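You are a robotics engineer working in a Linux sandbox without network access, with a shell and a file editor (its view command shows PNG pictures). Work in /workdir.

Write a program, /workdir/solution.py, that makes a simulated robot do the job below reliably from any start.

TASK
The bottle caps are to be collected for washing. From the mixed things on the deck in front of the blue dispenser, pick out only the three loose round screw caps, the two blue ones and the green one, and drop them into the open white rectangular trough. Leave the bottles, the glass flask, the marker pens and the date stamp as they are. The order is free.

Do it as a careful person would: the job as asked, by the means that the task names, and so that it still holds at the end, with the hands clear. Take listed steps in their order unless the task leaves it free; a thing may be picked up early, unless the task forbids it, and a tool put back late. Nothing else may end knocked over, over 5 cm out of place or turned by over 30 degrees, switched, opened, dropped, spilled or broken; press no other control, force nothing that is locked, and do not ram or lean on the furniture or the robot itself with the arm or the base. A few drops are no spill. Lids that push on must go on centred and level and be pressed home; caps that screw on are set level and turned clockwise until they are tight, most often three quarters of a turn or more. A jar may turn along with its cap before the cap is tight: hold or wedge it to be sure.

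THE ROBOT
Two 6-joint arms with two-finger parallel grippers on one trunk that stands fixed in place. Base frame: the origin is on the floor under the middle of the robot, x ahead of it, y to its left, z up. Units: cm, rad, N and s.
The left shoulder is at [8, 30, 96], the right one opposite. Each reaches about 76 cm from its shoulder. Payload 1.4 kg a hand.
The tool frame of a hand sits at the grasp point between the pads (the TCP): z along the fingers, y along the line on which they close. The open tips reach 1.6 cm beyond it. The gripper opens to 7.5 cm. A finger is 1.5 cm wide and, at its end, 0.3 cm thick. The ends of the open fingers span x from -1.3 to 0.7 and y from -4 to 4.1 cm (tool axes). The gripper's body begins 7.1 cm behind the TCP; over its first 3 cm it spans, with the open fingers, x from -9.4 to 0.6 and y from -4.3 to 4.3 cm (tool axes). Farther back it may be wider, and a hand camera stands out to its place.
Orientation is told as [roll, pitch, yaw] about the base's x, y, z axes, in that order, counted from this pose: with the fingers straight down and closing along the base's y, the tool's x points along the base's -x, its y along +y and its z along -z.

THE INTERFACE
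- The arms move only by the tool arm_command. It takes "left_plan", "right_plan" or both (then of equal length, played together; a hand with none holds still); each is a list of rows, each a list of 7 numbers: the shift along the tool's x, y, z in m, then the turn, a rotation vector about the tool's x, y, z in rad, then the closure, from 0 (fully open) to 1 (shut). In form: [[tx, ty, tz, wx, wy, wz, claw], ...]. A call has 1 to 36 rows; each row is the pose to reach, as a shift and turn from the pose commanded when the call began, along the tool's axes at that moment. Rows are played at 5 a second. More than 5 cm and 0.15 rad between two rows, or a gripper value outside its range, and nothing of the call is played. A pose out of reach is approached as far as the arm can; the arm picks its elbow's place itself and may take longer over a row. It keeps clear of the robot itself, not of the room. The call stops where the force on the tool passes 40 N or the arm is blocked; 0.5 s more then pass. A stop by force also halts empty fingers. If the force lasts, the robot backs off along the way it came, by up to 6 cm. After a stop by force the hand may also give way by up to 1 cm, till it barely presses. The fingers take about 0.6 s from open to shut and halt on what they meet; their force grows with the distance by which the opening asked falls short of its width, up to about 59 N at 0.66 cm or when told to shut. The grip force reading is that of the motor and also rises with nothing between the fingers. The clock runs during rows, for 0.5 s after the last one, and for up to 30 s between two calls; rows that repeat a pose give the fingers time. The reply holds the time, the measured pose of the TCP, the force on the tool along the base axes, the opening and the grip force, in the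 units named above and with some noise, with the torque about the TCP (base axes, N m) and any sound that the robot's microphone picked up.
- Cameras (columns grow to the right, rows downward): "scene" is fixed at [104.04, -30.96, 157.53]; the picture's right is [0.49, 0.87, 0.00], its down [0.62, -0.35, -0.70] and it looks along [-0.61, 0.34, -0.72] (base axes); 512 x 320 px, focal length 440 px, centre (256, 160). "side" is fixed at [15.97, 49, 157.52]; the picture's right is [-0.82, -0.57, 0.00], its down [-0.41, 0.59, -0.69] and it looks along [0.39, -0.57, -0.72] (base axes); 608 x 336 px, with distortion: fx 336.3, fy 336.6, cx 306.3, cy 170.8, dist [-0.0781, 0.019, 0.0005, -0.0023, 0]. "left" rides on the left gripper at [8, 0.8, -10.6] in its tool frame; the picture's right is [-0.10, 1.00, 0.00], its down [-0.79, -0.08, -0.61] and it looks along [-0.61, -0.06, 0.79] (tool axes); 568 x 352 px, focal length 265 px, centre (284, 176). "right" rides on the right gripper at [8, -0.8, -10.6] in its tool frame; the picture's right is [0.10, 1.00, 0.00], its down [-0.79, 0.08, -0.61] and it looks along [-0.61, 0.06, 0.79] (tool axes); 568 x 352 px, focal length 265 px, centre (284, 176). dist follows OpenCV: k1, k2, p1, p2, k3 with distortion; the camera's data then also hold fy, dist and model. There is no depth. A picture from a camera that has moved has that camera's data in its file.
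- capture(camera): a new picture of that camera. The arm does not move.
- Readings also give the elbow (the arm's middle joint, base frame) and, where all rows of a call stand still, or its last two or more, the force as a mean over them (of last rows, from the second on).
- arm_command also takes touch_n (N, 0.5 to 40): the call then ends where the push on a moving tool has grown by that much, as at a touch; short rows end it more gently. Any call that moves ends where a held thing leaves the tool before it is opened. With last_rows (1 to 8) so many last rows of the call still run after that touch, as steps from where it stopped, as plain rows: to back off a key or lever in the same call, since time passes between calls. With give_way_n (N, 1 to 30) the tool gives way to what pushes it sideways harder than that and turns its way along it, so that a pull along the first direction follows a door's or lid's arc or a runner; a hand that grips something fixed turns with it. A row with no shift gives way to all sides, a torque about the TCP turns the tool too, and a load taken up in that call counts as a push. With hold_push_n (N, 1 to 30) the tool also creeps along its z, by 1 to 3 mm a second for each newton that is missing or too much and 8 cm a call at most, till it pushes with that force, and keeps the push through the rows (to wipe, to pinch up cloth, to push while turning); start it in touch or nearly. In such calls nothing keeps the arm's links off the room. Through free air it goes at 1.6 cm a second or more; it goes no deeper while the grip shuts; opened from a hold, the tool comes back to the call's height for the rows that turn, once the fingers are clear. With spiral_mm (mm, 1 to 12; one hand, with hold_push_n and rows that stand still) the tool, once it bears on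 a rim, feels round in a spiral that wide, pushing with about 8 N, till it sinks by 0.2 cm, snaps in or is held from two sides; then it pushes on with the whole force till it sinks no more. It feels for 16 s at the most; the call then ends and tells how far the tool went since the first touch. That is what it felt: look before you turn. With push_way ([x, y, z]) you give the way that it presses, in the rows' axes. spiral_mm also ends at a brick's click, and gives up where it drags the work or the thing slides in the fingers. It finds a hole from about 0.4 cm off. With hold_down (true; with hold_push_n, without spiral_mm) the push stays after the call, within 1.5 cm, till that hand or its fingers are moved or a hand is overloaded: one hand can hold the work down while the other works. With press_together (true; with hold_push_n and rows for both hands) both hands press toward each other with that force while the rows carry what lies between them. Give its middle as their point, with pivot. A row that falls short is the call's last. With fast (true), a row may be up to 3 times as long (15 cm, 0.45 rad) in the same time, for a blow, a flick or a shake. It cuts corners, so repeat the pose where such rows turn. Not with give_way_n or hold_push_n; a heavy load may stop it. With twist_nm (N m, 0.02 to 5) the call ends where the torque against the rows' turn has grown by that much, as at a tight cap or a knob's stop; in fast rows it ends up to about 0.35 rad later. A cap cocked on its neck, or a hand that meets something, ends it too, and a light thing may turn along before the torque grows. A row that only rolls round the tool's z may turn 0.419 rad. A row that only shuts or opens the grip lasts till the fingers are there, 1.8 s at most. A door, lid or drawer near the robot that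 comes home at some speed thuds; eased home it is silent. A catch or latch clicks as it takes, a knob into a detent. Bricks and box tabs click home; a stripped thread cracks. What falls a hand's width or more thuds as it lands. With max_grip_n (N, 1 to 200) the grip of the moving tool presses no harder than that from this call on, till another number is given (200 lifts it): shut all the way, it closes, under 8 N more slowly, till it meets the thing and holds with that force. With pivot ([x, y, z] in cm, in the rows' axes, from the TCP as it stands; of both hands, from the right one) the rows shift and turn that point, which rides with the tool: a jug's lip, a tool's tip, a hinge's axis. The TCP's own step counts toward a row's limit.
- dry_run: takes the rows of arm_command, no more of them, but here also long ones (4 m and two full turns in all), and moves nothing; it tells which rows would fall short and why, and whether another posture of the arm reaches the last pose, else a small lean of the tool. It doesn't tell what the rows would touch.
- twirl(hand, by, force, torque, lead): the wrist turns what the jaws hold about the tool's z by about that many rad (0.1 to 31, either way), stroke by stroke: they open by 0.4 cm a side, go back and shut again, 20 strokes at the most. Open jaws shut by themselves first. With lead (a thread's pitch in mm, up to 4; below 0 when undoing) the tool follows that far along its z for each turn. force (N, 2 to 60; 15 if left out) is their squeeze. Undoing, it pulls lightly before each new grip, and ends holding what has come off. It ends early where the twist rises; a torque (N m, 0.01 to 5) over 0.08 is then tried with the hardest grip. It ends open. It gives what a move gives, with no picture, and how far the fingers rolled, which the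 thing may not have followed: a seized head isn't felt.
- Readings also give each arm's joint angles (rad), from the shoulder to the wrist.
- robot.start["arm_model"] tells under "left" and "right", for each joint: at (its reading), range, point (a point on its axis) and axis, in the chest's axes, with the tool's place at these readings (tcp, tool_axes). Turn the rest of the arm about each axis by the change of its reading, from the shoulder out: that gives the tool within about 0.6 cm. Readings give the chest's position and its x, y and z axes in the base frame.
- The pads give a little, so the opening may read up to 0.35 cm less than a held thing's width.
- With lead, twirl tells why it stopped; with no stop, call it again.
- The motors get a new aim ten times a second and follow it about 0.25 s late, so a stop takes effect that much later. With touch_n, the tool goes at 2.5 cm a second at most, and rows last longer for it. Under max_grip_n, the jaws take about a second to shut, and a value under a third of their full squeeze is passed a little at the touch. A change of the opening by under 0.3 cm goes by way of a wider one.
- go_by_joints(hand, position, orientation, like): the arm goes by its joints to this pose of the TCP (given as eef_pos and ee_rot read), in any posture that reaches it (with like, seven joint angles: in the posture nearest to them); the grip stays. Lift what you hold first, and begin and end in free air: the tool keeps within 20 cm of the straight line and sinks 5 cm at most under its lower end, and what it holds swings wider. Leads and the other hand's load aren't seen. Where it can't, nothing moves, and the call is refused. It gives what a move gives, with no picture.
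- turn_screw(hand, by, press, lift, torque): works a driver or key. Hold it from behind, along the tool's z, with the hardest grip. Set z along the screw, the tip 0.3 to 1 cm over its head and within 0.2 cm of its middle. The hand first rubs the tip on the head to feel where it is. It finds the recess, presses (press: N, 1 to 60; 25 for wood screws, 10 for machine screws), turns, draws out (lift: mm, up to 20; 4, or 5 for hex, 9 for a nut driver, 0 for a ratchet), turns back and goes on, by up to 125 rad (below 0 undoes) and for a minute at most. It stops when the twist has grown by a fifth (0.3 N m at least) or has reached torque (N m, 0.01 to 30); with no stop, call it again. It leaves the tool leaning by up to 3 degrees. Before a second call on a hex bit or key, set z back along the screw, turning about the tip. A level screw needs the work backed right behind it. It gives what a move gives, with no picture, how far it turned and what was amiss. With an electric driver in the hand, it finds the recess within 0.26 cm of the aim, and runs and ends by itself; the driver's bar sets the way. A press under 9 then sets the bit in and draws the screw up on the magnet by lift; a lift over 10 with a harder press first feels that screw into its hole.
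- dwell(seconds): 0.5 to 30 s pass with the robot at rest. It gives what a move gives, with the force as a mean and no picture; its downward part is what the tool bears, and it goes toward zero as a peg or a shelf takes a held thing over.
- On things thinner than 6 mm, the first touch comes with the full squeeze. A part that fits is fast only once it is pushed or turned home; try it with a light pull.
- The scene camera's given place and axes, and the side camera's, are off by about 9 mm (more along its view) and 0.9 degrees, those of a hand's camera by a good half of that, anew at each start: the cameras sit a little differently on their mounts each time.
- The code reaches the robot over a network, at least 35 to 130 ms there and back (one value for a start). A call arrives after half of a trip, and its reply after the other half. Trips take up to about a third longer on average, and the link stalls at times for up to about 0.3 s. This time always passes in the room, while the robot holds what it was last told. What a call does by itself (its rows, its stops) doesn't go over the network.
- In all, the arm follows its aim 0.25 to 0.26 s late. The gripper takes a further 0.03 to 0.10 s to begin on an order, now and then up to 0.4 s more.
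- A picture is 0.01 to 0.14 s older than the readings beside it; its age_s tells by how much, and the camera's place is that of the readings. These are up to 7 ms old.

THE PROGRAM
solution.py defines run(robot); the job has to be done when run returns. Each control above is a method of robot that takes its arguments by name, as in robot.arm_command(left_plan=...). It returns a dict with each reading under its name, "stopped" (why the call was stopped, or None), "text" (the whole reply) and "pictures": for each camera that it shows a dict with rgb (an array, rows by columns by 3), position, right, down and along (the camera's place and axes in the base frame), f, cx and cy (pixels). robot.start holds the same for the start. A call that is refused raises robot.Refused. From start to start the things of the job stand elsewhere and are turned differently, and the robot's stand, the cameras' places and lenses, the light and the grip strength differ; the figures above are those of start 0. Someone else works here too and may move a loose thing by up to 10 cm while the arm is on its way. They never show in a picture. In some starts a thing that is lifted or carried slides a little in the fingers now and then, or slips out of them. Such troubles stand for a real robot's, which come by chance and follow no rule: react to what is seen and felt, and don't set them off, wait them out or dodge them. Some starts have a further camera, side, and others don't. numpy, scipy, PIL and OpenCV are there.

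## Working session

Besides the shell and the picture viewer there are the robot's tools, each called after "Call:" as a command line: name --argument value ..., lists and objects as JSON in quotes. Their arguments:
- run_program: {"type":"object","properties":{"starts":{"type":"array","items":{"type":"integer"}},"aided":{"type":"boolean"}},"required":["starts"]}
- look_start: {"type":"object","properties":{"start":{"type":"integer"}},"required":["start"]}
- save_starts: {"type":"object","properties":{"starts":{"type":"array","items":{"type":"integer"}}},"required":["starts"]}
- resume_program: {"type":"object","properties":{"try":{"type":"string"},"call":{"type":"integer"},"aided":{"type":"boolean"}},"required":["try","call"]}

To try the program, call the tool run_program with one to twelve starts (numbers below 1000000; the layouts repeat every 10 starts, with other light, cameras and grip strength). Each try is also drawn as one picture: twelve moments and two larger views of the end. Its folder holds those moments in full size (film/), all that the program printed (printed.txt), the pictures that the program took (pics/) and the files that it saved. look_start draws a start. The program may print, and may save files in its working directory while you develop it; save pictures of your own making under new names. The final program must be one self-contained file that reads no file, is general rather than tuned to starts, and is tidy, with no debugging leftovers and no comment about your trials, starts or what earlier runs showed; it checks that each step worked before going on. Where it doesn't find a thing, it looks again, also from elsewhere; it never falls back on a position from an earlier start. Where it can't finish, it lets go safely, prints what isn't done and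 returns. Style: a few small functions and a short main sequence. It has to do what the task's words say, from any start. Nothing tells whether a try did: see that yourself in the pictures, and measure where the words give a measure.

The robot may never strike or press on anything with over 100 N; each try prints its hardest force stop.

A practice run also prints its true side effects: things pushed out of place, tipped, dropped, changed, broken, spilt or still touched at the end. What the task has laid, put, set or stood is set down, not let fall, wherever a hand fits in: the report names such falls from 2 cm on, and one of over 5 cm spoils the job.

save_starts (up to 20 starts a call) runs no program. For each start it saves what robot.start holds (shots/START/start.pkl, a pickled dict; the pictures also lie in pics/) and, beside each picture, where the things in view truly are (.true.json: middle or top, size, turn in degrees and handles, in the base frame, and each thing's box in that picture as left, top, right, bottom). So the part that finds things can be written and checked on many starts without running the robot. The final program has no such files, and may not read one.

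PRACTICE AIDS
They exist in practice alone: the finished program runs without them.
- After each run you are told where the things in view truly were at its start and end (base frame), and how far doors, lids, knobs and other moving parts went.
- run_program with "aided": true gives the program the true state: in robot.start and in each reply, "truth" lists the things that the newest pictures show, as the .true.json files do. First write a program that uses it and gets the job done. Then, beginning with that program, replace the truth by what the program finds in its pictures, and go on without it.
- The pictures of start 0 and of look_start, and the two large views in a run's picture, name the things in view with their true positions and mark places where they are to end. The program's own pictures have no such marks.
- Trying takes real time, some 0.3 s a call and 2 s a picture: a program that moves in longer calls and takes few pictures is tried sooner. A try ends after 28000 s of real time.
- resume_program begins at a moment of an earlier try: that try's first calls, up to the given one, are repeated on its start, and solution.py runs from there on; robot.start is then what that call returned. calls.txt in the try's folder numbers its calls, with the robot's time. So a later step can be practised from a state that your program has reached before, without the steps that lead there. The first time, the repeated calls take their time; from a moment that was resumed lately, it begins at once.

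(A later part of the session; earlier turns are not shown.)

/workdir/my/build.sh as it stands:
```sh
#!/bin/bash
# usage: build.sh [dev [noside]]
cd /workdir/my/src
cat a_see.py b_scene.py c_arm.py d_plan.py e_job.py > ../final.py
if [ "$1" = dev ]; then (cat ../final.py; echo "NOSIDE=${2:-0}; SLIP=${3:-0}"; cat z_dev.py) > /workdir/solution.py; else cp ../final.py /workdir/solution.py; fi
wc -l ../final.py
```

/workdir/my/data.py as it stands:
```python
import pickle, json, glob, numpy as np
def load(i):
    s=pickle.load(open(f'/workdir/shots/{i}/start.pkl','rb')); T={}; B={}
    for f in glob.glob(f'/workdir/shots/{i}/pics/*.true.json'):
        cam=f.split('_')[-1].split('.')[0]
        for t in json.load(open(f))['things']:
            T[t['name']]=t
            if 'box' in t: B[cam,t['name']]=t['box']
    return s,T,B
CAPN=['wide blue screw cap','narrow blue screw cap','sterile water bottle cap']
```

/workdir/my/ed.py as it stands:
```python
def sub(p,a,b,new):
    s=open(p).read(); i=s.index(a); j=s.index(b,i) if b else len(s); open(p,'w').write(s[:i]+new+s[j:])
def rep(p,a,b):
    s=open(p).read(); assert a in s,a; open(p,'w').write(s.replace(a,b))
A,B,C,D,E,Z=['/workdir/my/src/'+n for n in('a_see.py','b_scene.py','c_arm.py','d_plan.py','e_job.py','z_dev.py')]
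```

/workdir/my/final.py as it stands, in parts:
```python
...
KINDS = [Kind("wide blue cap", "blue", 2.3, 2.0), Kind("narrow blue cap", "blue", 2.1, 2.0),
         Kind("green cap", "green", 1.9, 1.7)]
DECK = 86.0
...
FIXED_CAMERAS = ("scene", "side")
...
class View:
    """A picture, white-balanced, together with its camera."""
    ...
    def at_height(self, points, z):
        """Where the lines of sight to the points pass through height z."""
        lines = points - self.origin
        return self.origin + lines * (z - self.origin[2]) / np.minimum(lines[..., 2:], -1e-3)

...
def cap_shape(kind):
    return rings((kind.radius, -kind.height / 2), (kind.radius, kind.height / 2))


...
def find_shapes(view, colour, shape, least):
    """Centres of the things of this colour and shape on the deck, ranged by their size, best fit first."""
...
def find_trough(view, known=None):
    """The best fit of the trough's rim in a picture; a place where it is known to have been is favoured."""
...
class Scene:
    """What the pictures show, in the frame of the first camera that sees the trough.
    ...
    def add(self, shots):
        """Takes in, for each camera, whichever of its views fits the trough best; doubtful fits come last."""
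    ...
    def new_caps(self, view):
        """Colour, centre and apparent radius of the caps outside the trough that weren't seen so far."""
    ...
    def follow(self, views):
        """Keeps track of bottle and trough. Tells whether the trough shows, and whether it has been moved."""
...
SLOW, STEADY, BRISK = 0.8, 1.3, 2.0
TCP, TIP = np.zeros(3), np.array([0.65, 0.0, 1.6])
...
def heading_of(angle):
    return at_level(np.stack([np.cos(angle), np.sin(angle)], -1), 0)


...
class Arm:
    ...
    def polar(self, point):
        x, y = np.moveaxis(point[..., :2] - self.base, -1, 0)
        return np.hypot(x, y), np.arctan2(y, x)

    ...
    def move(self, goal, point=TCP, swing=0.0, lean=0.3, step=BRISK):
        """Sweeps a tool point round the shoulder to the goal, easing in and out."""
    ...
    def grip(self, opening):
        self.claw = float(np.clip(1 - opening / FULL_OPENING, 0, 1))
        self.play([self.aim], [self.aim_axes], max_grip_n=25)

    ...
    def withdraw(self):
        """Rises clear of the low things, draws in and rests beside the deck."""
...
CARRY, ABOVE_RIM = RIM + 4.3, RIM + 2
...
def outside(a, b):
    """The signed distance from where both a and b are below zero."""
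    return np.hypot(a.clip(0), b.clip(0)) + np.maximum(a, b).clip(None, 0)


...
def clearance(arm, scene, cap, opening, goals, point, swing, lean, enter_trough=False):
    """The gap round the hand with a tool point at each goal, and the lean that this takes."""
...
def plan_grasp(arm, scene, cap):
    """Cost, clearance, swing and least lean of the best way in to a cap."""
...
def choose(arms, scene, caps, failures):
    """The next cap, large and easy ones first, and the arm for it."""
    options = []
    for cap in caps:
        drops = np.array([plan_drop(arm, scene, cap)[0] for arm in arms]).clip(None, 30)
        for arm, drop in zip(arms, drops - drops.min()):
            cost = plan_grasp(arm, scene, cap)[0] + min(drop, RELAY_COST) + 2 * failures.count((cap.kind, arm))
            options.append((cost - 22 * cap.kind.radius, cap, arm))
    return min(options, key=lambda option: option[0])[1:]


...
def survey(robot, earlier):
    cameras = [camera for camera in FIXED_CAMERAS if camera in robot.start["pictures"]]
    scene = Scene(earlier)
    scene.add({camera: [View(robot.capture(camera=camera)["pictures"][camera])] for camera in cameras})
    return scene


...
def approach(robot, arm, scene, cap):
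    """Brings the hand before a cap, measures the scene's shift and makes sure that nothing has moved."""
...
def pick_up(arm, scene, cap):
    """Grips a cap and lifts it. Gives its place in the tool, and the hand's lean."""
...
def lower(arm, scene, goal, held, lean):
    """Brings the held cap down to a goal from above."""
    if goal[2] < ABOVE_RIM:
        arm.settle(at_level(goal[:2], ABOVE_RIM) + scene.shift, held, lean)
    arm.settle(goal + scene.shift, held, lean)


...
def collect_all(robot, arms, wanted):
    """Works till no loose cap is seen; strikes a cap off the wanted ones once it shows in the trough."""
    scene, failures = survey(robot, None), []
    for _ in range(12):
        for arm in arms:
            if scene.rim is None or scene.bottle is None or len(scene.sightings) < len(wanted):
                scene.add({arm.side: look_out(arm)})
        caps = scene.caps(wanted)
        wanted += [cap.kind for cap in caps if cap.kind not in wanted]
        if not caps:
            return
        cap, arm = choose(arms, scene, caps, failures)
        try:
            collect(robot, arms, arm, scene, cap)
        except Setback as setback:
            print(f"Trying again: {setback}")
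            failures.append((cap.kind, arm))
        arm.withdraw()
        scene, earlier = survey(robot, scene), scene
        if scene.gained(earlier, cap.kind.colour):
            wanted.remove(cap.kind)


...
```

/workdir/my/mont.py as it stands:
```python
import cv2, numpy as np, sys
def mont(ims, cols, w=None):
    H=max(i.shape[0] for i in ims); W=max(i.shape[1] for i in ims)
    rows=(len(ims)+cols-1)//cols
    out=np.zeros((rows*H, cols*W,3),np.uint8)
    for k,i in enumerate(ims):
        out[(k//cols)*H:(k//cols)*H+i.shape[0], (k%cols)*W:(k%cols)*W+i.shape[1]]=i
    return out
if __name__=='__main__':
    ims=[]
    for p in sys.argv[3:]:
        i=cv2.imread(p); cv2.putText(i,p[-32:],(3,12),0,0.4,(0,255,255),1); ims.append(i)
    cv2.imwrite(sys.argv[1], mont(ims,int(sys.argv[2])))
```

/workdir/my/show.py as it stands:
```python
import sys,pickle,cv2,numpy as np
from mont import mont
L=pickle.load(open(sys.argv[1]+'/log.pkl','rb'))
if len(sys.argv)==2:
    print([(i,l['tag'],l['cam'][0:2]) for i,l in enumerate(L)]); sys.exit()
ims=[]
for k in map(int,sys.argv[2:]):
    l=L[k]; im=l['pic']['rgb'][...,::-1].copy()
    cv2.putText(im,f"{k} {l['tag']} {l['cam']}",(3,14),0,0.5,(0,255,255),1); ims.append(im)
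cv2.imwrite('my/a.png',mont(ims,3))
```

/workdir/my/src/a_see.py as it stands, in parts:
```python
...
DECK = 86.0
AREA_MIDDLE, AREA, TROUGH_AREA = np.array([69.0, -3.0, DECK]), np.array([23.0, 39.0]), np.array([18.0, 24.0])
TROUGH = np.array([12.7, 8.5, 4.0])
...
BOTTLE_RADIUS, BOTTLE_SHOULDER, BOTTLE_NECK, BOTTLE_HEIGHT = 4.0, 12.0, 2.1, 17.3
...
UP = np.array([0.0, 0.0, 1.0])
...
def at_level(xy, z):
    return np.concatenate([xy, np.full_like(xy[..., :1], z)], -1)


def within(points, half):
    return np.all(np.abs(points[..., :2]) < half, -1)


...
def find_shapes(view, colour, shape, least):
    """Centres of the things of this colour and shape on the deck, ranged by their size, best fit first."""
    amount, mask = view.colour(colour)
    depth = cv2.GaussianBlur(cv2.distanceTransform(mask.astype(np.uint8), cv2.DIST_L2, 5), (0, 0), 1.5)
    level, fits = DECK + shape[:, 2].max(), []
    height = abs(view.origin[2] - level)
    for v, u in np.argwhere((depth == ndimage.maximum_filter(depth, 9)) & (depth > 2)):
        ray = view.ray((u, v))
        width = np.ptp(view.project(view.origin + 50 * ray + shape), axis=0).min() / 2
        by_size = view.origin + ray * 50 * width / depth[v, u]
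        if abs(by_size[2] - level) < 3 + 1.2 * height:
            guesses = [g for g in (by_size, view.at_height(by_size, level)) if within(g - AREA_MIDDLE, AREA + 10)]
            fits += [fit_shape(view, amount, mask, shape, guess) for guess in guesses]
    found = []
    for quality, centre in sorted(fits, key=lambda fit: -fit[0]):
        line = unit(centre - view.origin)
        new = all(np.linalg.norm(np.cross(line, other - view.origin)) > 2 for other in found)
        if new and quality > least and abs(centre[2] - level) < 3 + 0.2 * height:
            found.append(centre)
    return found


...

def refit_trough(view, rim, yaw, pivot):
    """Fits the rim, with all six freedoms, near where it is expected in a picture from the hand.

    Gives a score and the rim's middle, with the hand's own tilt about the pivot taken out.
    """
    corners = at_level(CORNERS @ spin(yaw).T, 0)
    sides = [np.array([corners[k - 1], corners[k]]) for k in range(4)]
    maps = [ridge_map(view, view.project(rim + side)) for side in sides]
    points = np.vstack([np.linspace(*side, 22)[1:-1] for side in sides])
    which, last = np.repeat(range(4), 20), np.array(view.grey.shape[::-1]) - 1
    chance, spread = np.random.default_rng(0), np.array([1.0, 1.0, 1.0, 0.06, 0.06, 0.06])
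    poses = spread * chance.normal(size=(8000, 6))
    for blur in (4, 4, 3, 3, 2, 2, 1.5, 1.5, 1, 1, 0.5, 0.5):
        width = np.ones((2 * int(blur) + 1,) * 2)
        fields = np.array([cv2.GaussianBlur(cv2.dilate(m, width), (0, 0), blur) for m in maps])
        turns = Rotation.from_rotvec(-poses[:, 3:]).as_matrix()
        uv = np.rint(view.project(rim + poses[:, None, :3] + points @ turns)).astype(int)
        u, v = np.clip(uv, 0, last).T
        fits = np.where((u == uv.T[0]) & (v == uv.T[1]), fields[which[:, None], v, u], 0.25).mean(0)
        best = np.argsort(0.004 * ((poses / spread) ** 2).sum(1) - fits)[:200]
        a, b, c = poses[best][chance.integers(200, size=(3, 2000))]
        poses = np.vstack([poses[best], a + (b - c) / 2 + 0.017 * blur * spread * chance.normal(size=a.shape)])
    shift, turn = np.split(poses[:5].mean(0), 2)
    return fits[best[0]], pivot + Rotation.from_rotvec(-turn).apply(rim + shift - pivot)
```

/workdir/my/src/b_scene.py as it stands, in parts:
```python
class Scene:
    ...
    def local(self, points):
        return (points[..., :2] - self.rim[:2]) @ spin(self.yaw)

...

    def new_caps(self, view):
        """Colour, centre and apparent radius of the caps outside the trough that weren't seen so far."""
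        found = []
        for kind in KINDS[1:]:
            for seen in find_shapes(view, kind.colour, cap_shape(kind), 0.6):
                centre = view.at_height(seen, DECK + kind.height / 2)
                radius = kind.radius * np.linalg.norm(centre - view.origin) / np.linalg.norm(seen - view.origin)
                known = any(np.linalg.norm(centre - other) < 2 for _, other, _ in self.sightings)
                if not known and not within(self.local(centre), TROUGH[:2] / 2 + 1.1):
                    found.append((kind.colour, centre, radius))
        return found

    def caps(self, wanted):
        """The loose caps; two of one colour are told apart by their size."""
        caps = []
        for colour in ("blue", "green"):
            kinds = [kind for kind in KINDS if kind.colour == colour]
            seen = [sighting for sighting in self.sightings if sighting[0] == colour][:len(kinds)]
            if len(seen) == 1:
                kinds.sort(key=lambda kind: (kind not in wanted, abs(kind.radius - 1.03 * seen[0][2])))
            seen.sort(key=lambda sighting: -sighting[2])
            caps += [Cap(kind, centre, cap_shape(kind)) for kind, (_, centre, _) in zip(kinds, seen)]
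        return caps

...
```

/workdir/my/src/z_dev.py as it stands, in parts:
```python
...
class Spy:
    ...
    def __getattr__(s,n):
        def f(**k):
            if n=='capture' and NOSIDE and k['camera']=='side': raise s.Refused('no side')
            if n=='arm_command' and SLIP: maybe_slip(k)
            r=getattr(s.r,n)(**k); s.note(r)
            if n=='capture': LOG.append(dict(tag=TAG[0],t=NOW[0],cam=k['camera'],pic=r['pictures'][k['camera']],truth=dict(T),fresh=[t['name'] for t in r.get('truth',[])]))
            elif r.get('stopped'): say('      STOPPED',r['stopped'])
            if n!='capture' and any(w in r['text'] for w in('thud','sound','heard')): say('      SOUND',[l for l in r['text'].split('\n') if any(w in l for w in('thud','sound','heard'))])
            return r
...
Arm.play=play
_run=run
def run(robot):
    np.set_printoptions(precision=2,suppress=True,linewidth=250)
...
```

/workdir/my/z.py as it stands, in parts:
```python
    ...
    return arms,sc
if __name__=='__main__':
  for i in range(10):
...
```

```bash
cd /workdir && for r in runs/021*; do echo $r; grep -E 'refit|release|MOVED|SETBACK' $r/dev.txt | cut -c8-200 | sed 's/refit_trough//; s/miss.*lean/lean/'; done; python3 my/show.py runs/021_start33 | tr -d "'"
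```

```text
runs/021_start32
  0.65 prior err [-0.16  0.22 -0.07] fit err [ 0.18 -0.65 -0.35] tilt 1
  0.61 prior err [-0.35  0.22 -0.11] fit err [-0.22 -0.13 -0.12] tilt 6
release goal [3.15 1.05] 92.0 r 69.6 lean 54 w 4.49 true local [ 3.34  1.23 92.3 ] tilt 9 err [-0.23  0.13  0.3 ]
  0.53 prior err [-0.34  0.46  0.07] fit err [ 0.07 -0.13 -0.25] tilt 0
  0.63 prior err [-0.35  0.49 -0.  ] fit err [-0.05 -0.11 -0.17] tilt 1
release goal [-3.35  1.25] 92.0 r 67.2 lean 51 w 4.09 true local [-3.21  1.42 92.3 ] tilt 5 err [-0.15  0.07  0.3 ]
  0.56 prior err [ 0.   -0.21  0.03] fit err [-0.17 -0.31 -0.03] tilt 0
  0.62 prior err [ 0.05 -0.13 -0.07] fit err [-0.31 -0.14  0.07] tilt 0
release goal [-1.52 -0.97] 90.0 r 69.6 lean 55 w 3.68 true local [-1.73 -0.8  90.3 ] tilt 9 err [-0.09 -0.25  0.3 ]
runs/021_start33
approach SETBACK something has been moved
  0.66 prior err [-0.22  0.18 -0.15] fit err [-0.71 -0.01  0.09] tilt 2
  0.81 prior err [-0.34  0.12 -0.43] fit err [-0.39 -0.04 -0.14] tilt 10
release goal [-3.35  1.25] 91.5 r 70.7 lean 58 w 4.06 true local [ 3.65 -1.63 90.7 ] tilt 11 err [-0.43  0.22 -0.8 ]
  0.55 prior err [-0.28  0.1  -0.39] fit err [-0.02 -0.18 -0.18] tilt 9
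  0.80 prior err [-0.31  0.17 -0.56] fit err [-0.1  -0.08 -0.08] tilt 1
release goal [1.8  0.35] 92.0 r 74.8 lean 70 w 4.5 true local [-2.08 -0.5  90.5 ] tilt 14 err [ 0.2   0.25 -1.5 ]
  0.83 prior err [ 0.13 -0.4   0.25] fit err [-0.11 -0.24  0.17] tilt 5
  0.81 prior err [ 0.08 -0.49  0.11] fit err [-0.19 -0.26  0.1 ] tilt 4
release goal [-3.04  0.97] 91.5 r 71.5 lean 60 w 3.66 true local [ 3.38 -0.52 92.1 ] tilt 12 err [-0.13 -0.55  0.6 ]
runs/021_start64
release goal [13.62 16.88] 87.2 r 58.3 lean 46 w 4.47 true local [13.5  16.41 88.3 ] tilt 0 err [0.72 0.07 1.1 ]
  0.56 prior err [0.39 0.67 0.26] fit err [ 0.09  0.1  -0.18] tilt 0
  0.59 prior err [0.48 0.66 0.18] fit err [ 0.01 -0.   -0.06] tilt 1
release goal [-3.15  1.05] 92.0 r 66.7 lean 50 w 4.51 true local [-3.08  0.93 91.9 ] tilt 3 err [ 0.08  0.07 -0.1 ]
  0.53 prior err [0.06 0.49 0.01] fit err [ 3.03 -0.46  0.33] tilt 0
  0.54 prior err [0.04 0.55 0.02] fit err [-0.2   0.08 -0.02] tilt 1
release goal [3.35 1.25] 91.5 r 69.4 lean 55 w 4.03 true local [ 3.32  1.44 91.  ] tilt 8 err [-0.13  0.01 -0.5 ]
  0.53 prior err [-0.32 -0.05  0.05] fit err [-0.27  0.03  0.  ] tilt 4
  0.56 prior err [-0.23 -0.07  0.1 ] fit err [-0.32 -0.04  0.01] tilt 3
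release goal [ 1.01 -0.97] 90.0 r 70.1 lean 56 w 3.69 true local [ 0.72 -0.7  90.2 ] tilt 7 err [-0.3  -0.27  0.2 ]
runs/021_start73
  0.63 prior err [ 0.24  0.82 -0.31] fit err [-0.28  0.05  0.1 ] tilt 8
  0.81 prior err [ 0.16  0.8  -0.53] fit err [ 0.02 -0.24 -0.05] tilt 1
release goal [-3.15  1.05] 92.0 r 71.2 lean 59 w 4.48 true local [ 2.91 -1.08 91.8 ] tilt 5 err [ 0.2   0.18 -0.2 ]
  0.55 prior err [-0.28 -0.12 -0.08] fit err [-0.06 -0.01 -0.07] tilt 1
  0.82 prior err [-0.32 -0.11 -0.31] fit err [-0.19  0.09 -0.01] tilt 10
release goal [2.39 0.83] 91.5 r 74.6 lean 70 w 4.03 true local [-2.06 -0.94 90.4 ] tilt 23 err [-0.32 -0.07 -1.1 ]
  0.79 prior err [-0.32 -0.48  0.39] fit err [-0.31 -0.14  0.26] tilt 6
  0.82 prior err [-0.4  -0.51  0.23] fit err [-0.36 -0.14  0.26] tilt 3
release goal [-3.04  0.97] 91.5 r 71.3 lean 60 w 3.71 true local [ 3.52 -0.69 92.  ] tilt 6 err [-0.33 -0.39  0.5 ]
runs/021_start76
release goal [-9.9  12.09] 87.2 r 64.3 lean 46 w 4.48 true local [ 10.47 -11.46  87.1 ] tilt 3 err [ 0.28 -0.8  -0.1 ]
  0.47 prior err [0.3  0.23 0.01] fit err [ 0.31 -0.17  0.75] tilt 2
  0.72 prior err [ 0.28  0.16 -0.59] fit err [-0.01 -0.14 -0.02] tilt 10
release goal [-3.15  1.05] 91.5 r 70.0 lean 58 w 4.52 true local [ 3.13 -0.9  90.7 ] tilt 11 err [ 0.15 -0.05 -0.8 ]
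  0.63 prior err [-0.02  0.09  0.04] fit err [ 2.33  2.28 -1.27] tilt 0
  0.78 prior err [ 0.04 -0.02 -0.24] fit err [-0.21 -0.09  0.02] tilt 9
release goal [2.39 0.42] 92.0 r 74.5 lean 70 w 4.08 true local [-2.35 -0.5  91.6 ] tilt 24 err [-0.1   0.01 -0.4 ]
  0.71 prior err [ 0.52  0.67 -0.1 ] fit err [-0.42  0.08 -0.08] tilt 1
  0.68 prior err [ 0.65  0.69 -0.33] fit err [-0.29 -0.11 -0.02] tilt 8
release goal [2.54 0.97] 91.5 r 74.3 lean 68 w 3.67 true local [-2.42 -1.   91.  ] tilt 20 err [-0.08 -0.09 -0.5 ]
      MOVED narrow blue screw cap [76.2, -0.8, 88.7] [76.3, -1.2, 87.4] -103.0 -102.0 180
[(0, survey, sc), (1, survey, si), (2, sight_cap, le), (3, approach, sc), (4, approach, si), (5, survey, sc), (6, survey, si), (7, sight_cap, le), (8, approach, sc), (9, approach, si), (10, sight_cap, le), (11, sight_cap, le), (12, sight_cap, le), (13, sight_cap, le), (14, sight_trough, le), (15, sight_trough, le), (16, sight_trough, sc), (17, sight_trough, si), (18, release, le), (19, survey, sc), (20, survey, si), (21, sight_cap, le), (22, approach, sc), (23, approach, si), (24, sight_cap, le), (25, sight_cap, le), (26, sight_cap, le), (27, sight_cap, le), (28, sight_trough, le), (29, sight_trough, le), (30, sight_trough, sc), (31, sight_trough, si), (32, release, le), (33, survey, sc), (34, survey, si), (35, sight_cap, ri), (36, approach, sc), (37, approach, si), (38, sight_cap, ri), (39, sight_cap, ri), (40, sight_cap, ri), (41, sight_cap, ri), (42, sight_trough, ri), (43, sight_trough, ri), (44, sight_trough, sc), (45, sight_trough, si), (46, release, ri), (47, survey, sc), (48, survey, si)]
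```

```bash
cd /workdir && cat > my/r5.py <<'E'
import sys,pickle,glob; sys.path.insert(0,'my')
from final import *
from multiprocessing import Pool
np.set_printoptions(precision=2,suppress=True)
def one(p):
    L=pickle.load(open(p,'rb')); sc=None; out=[]; i=0; n=0
    while i<len(L):
        l=L[i]
        if l['cam']!='scene': i+=1; continue
        grp=[l]+([L[i+1]] if i+1<len(L) and L[i+1]['cam']=='side' else [])
        if l['tag']=='survey':
            sc=Scene(sc); sc.add({g['cam']:[View(g['pic'])] for g in grp})
        else:
            vs=[]
            for g in grp:
                if g['cam'] in sc.offsets: v=View(g['pic']); v.origin+=sc.offsets[g['cam']]; vs.append(v)
            old=sc.known; fits=[find_trough(v,old) for v in vs]; seen,moved=sc.follow(vs); n+=1
            new=[sc.new_caps(v) for v in vs] if l['tag']=='approach' else []
            if moved or any(new) or not seen: out.append((p[5:-8],i,l['tag'],'seen',seen,'moved',moved,[(round(float(f.score),2),np.subtract(f.middle,old.middle),round(f.yaw-old.yaw,2)) for f in fits],new))
        i+=len(grp)
    return n,out
if __name__=='__main__':
  R=Pool(2).map(one,sorted(sum([glob.glob(f'runs/{a}*/log.pkl') for a in sys.argv[1:]],[])))
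  print(sum(r[0] for r in R))
  for r in R:
    for o in r[1]: print(*o)
E
time OMP_NUM_THREADS=1 python3 my/r5.py 021 020 018
```

```text
147
020_start16 30 sight_trough seen False moved False [(0.47, array([0.12, 0.22]), np.float64(-0.02))] []
020_start27 4 approach seen False moved False [(0.45, array([0.54, 0.32]), np.float64(0.0))] [[]]
020_start27 17 approach seen False moved False [(0.45, array([0.87, 0.5 ]), np.float64(0.0))] [[]]
020_start27 30 sight_trough seen False moved False [(0.47, array([0.55, 0.56]), np.float64(-0.05))] []
021_start33 3 approach seen True moved False [(0.89, array([ 0.05, -0.11]), np.float64(0.0)), (0.48, array([0.11, 0.05]), np.float64(0.03))] [[('blue', array([81.68, 40.29, 87.  ]), np.float64(2.578749927016855))], []]
real	3m43.247s
user	6m1.002s
sys	0m51.500s
```

```bash
cd /workdir && cat > my/r6.py <<'E'
import sys; sys.path.insert(0,'my')
from data import *
from final import *
from multiprocessing import Pool
np.set_printoptions(precision=2,suppress=True)
def one(i):
    s,T,B=load(i); out=[]
    for cam in FIXED_CAMERAS:
        v=View(s['pictures'][cam])
        for kind in KINDS[1:]:
            good=find_shapes(v,kind.colour,cap_shape(kind),0.6)
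            for seen in find_shapes(v,kind.colour,cap_shape(kind),0.35):
                c=v.at_height(seen,DECK+kind.height/2); r=kind.radius*np.linalg.norm(c-v.origin)/np.linalg.norm(seen-v.origin)
                d=[np.linalg.norm(c[:2]-T[n]['centre'][:2]) for n in CAPN]
                out.append((i,cam,kind.colour,int(np.argmin(d)) if min(d)<4 else -1,c[:2].round(0),round(float(r),2),any(np.allclose(seen,g) for g in good)))
    return out
R=sum(Pool(2).map(one,range(80)),[])
for k in range(3): print(k,sum(r[3]==k for r in R),sum(r[3]==k and r[6] for r in R),np.percentile([r[5] for r in R if r[3]==k and r[6]],[0,2,50,98,100]))
for r in R:
    if r[3]<0: print(r)
print(sorted({tuple(load(i)[1].get('small blue-capped bottle',{'centre':[0]})['centre']) for i in range(80)}))
E
time OMP_NUM_THREADS=1 python3 my/r6.py | sed 's/array//g' | cut -c1-400 | head -70
```

```text
0 159 158 [2.06 2.1  2.22 2.3  2.3 ]
1 160 160 [1.92 1.95 2.04 2.11 2.14]
2 160 160 [1.6  1.62 1.78 1.86 1.88]
(59, 'scene', 'blue', -1, ([65., 10.]), 2.3, True)
(72, 'scene', 'blue', -1, ([64., 25.]), 2.29, False)
(74, 'scene', 'blue', -1, ([72., 18.]), 2.47, False)
[(0,), (72.8, 46.2, 90.6), (74.8, 39.6, 90.6), (75.0, 42.6, 90.6), (78.1, 36.8, 90.6), (80.9, 34.6, 90.6)]
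real	0m28.052s
user	0m50.310s
sys	0m0.715s
```

```bash
cd /workdir && cat > /tmp/e8.py <<'E'
import sys; sys.path.insert(0,'/workdir/my')
from ed import *
sub(B,'    def new_caps','    def caps(','''    def is_open_deck(self, view, centre):
        """Whether a place lies in the work area, outside the trough and not behind the bottle."""
        line = view.at_height(centre, DECK + np.arange(1, BOTTLE_HEIGHT)[:, None])
        hidden = self.bottle is not None and np.linalg.norm((line - self.bottle)[:, :2], axis=1).min() < 3
        return within(centre - AREA_MIDDLE, AREA) and not hidden and not within(self.local(centre), TROUGH[:2] / 2 + 1.1)

    def new_caps(self, view):
        """Colour, centre and apparent radius of the caps on the deck that weren't seen so far."""
        found = []
        for kind in KINDS[1:]:
            for seen in find_shapes(view, kind.colour, cap_shape(kind), 0.6):
                centre = view.at_height(seen, DECK + kind.height / 2)
                radius = kind.radius * np.linalg.norm(centre - view.origin) / np.linalg.norm(seen - view.origin)
                known = any(np.linalg.norm(centre - other) < 2 for _, other, _ in self.sightings)
                if not known and self.is_open_deck(view, centre):
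                    found.append((kind.colour, centre, radius))
        return found

''')
rep(A,'np.array([23.0, 39.0])','np.array([24.0, 33.0])')
rep(A,'AREA + 10)','AREA + 15)')
rep(D,'2 * failures.count','3 * failures.count')
rep(E,'range(12)','range(15)')
E
python3 /tmp/e8.py && my/build.sh dev && OMP_NUM_THREADS=1 python3 my/r3.py
```

```text
871 ../final.py
('scene', 'side') [(5, ('scene', 'side'), ['scene', 'side'], 0.9, 3.3, 3, 0.4, 0.2), (13, ('scene', 'side'), ['scene'], 0.72, 2.3, 3, 0.4, 0.3), (24, ('scene', 'side'), ['scene', 'side'], 0.73, 3.2, 3, 0.5, 0.2), (27, ('scene', 'side'), ['side', 'scene'], 0.68, 0.6, 3, 0.2, 0.4), (30, ('scene', 'side'), ['scene', 'side'], 0.93, 3.4, 3, 0.5, 0.5), (36, ('scene', 'side'), ['side', 'scene'], 0.92, 0.4, 3, 0.2, 0.9), (47, ('scene', 'side'), ['side', 'scene'], 0.86, 0.9, 3, 0.5, 0.4), (59, ('scene', 'side'), ['scene', 'side'], 0.78, 3.6, 3, 0.8, 0.1), (76, ('scene', 'side'), ['scene', 'side'], 0.69, 1.4, 3, 0.9, 1.7)]
[[0.66 0.1  3.   0.1  0.  ]
 [0.69 0.3  3.   0.2  0.1 ]
 [0.87 1.35 3.   0.3  0.4 ]
 [0.97 2.63 3.   0.7  0.9 ]
 [0.98 3.6  3.   0.9  1.7 ]]
('scene',) [(4, ('scene',), ['scene'], 0.91, 0.7, 3, 0.4, 99.0), (5, ('scene',), ['scene'], 0.9, 3.3, 3, 0.4, 0.4), (12, ('scene',), ['scene'], 0.82, 2.4, 3, 0.7, 99.0), (16, ('scene',), ['scene'], 0.87, 1.9, 3, 0.5, 99.0), (24, ('scene',), ['scene'], 0.73, 3.2, 3, 0.5, 99.0), (27, ('scene',), ['scene'], 0.53, 1.5, 3, 0.1, 99.0), (30, ('scene',), ['scene'], 0.93, 3.4, 3, 0.5, 99.0), (50, ('scene',), ['scene'], 0.82, 1.1, 3, 0.3, 99.0), (56, ('scene',), ['scene'], 0.92, 1.0, 3, 0.2, 99.0), (58, ('scene',), ['scene'], 0.94, 1.5, 3, 0.3, 99.0), (59, ('scene',), ['scene'], 0.78, 3.6, 3, 0.8, 1.5), (76, ('scene',), ['scene'], 0.69, 1.4, 3, 0.9, 99.0)]
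[[ 0.53  0.1   3.    0.1   0.1 ]
 [ 0.67  0.3   3.    0.2   0.1 ]
 [ 0.87  1.4   3.    0.3   0.5 ]
 [ 0.97  2.63  3.    0.7  99.  ]
 [ 0.98  3.6   3.    0.9  99.  ]]
```

```bash
cd /workdir && cat > /tmp/e9.py <<'E'
import sys; sys.path.insert(0,'/workdir/my')
from ed import *
rep(Z,'_run=run\n','''def scatter(robot,arms):
    scene=survey(robot,None); caps=scene.caps(list(KINDS)); off=caps[2].centre[:2]-[68,-18]
    others=[(p+off,1.0) for p in np.linspace([74.6,-15],[79.4,-28],12)]+[(p+off,1.0) for p in np.linspace([55.8,-28],[58.2,-41.5],12)]+[(off+[81,-9],3.0),(off+[83.5,3],3.6),(scene.bottle[:2],4)]
    for _ in range(3000):
        cap=caps[RNG.integers(3)]; c=cap.centre+RNG.uniform(6,10)*heading_of(RNG.uniform(0,6.283)); R=cap.kind.radius
        gap=min([np.linalg.norm(c[:2]-p)-r-R for p,r in others+[(k.centre[:2],k.kind.radius) for k in caps if k is not cap]]+[outside(*(np.abs(scene.local(c))-TROUGH[:2]/2))-R])
        if gap<1.0 or c[0]<off[0]+50: continue
        arm=min(arms,key=lambda a:plan_grasp(a,scene,cap)[0]); moved=cap._replace(centre=c)
        old=scene.sightings; scene.sightings=[s for s in old if s[1] is not cap.centre]
        cost=min(plan_grasp(a,scene,moved)[0] for a in arms)
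        zs=np.arange(87.2,91.6,0.5); g=clearance(arm,scene,moved,2*R+1,at_level(np.tile(c[:2],(len(zs),1)),0)+zs[:,None]*UP,TIP,0.0,0.8)[0]; scene.sightings=old
        if (g>0.7).any() and (gap<2.5 or cost>1.5): break
    z=zs[np.argmax(g>0.7)]; print('SCATTER',cap.kind.name,'to',c[:2],'gap %.1f cost %.1f z %.1f r %.0f'%(gap,cost,z,min(a.polar(c)[0] for a in arms)))
    approach(robot,arm,scene,cap); held,lean=pick_up(arm,scene,cap)
    arm.move(at_level(c[:2],CARRY)+scene.shift,held,0.0,lean,STEADY)
    with suppress(Setback): lower(arm,scene,at_level(c[:2],z),held,lean)
    arm.grip(2*R+0.9); arm.withdraw()
_ca=collect_all
def collect_all(robot,arms,wanted):
    if SLIP==2: scatter(robot,arms)
    _ca(robot,arms,wanted)
_run=run
''')
rep(Z,"if n=='arm_command' and SLIP:","if n=='arm_command' and SLIP==1:")
E
python3 /tmp/e9.py && my/build.sh dev 0 2
```

```text
871 ../final.py
```

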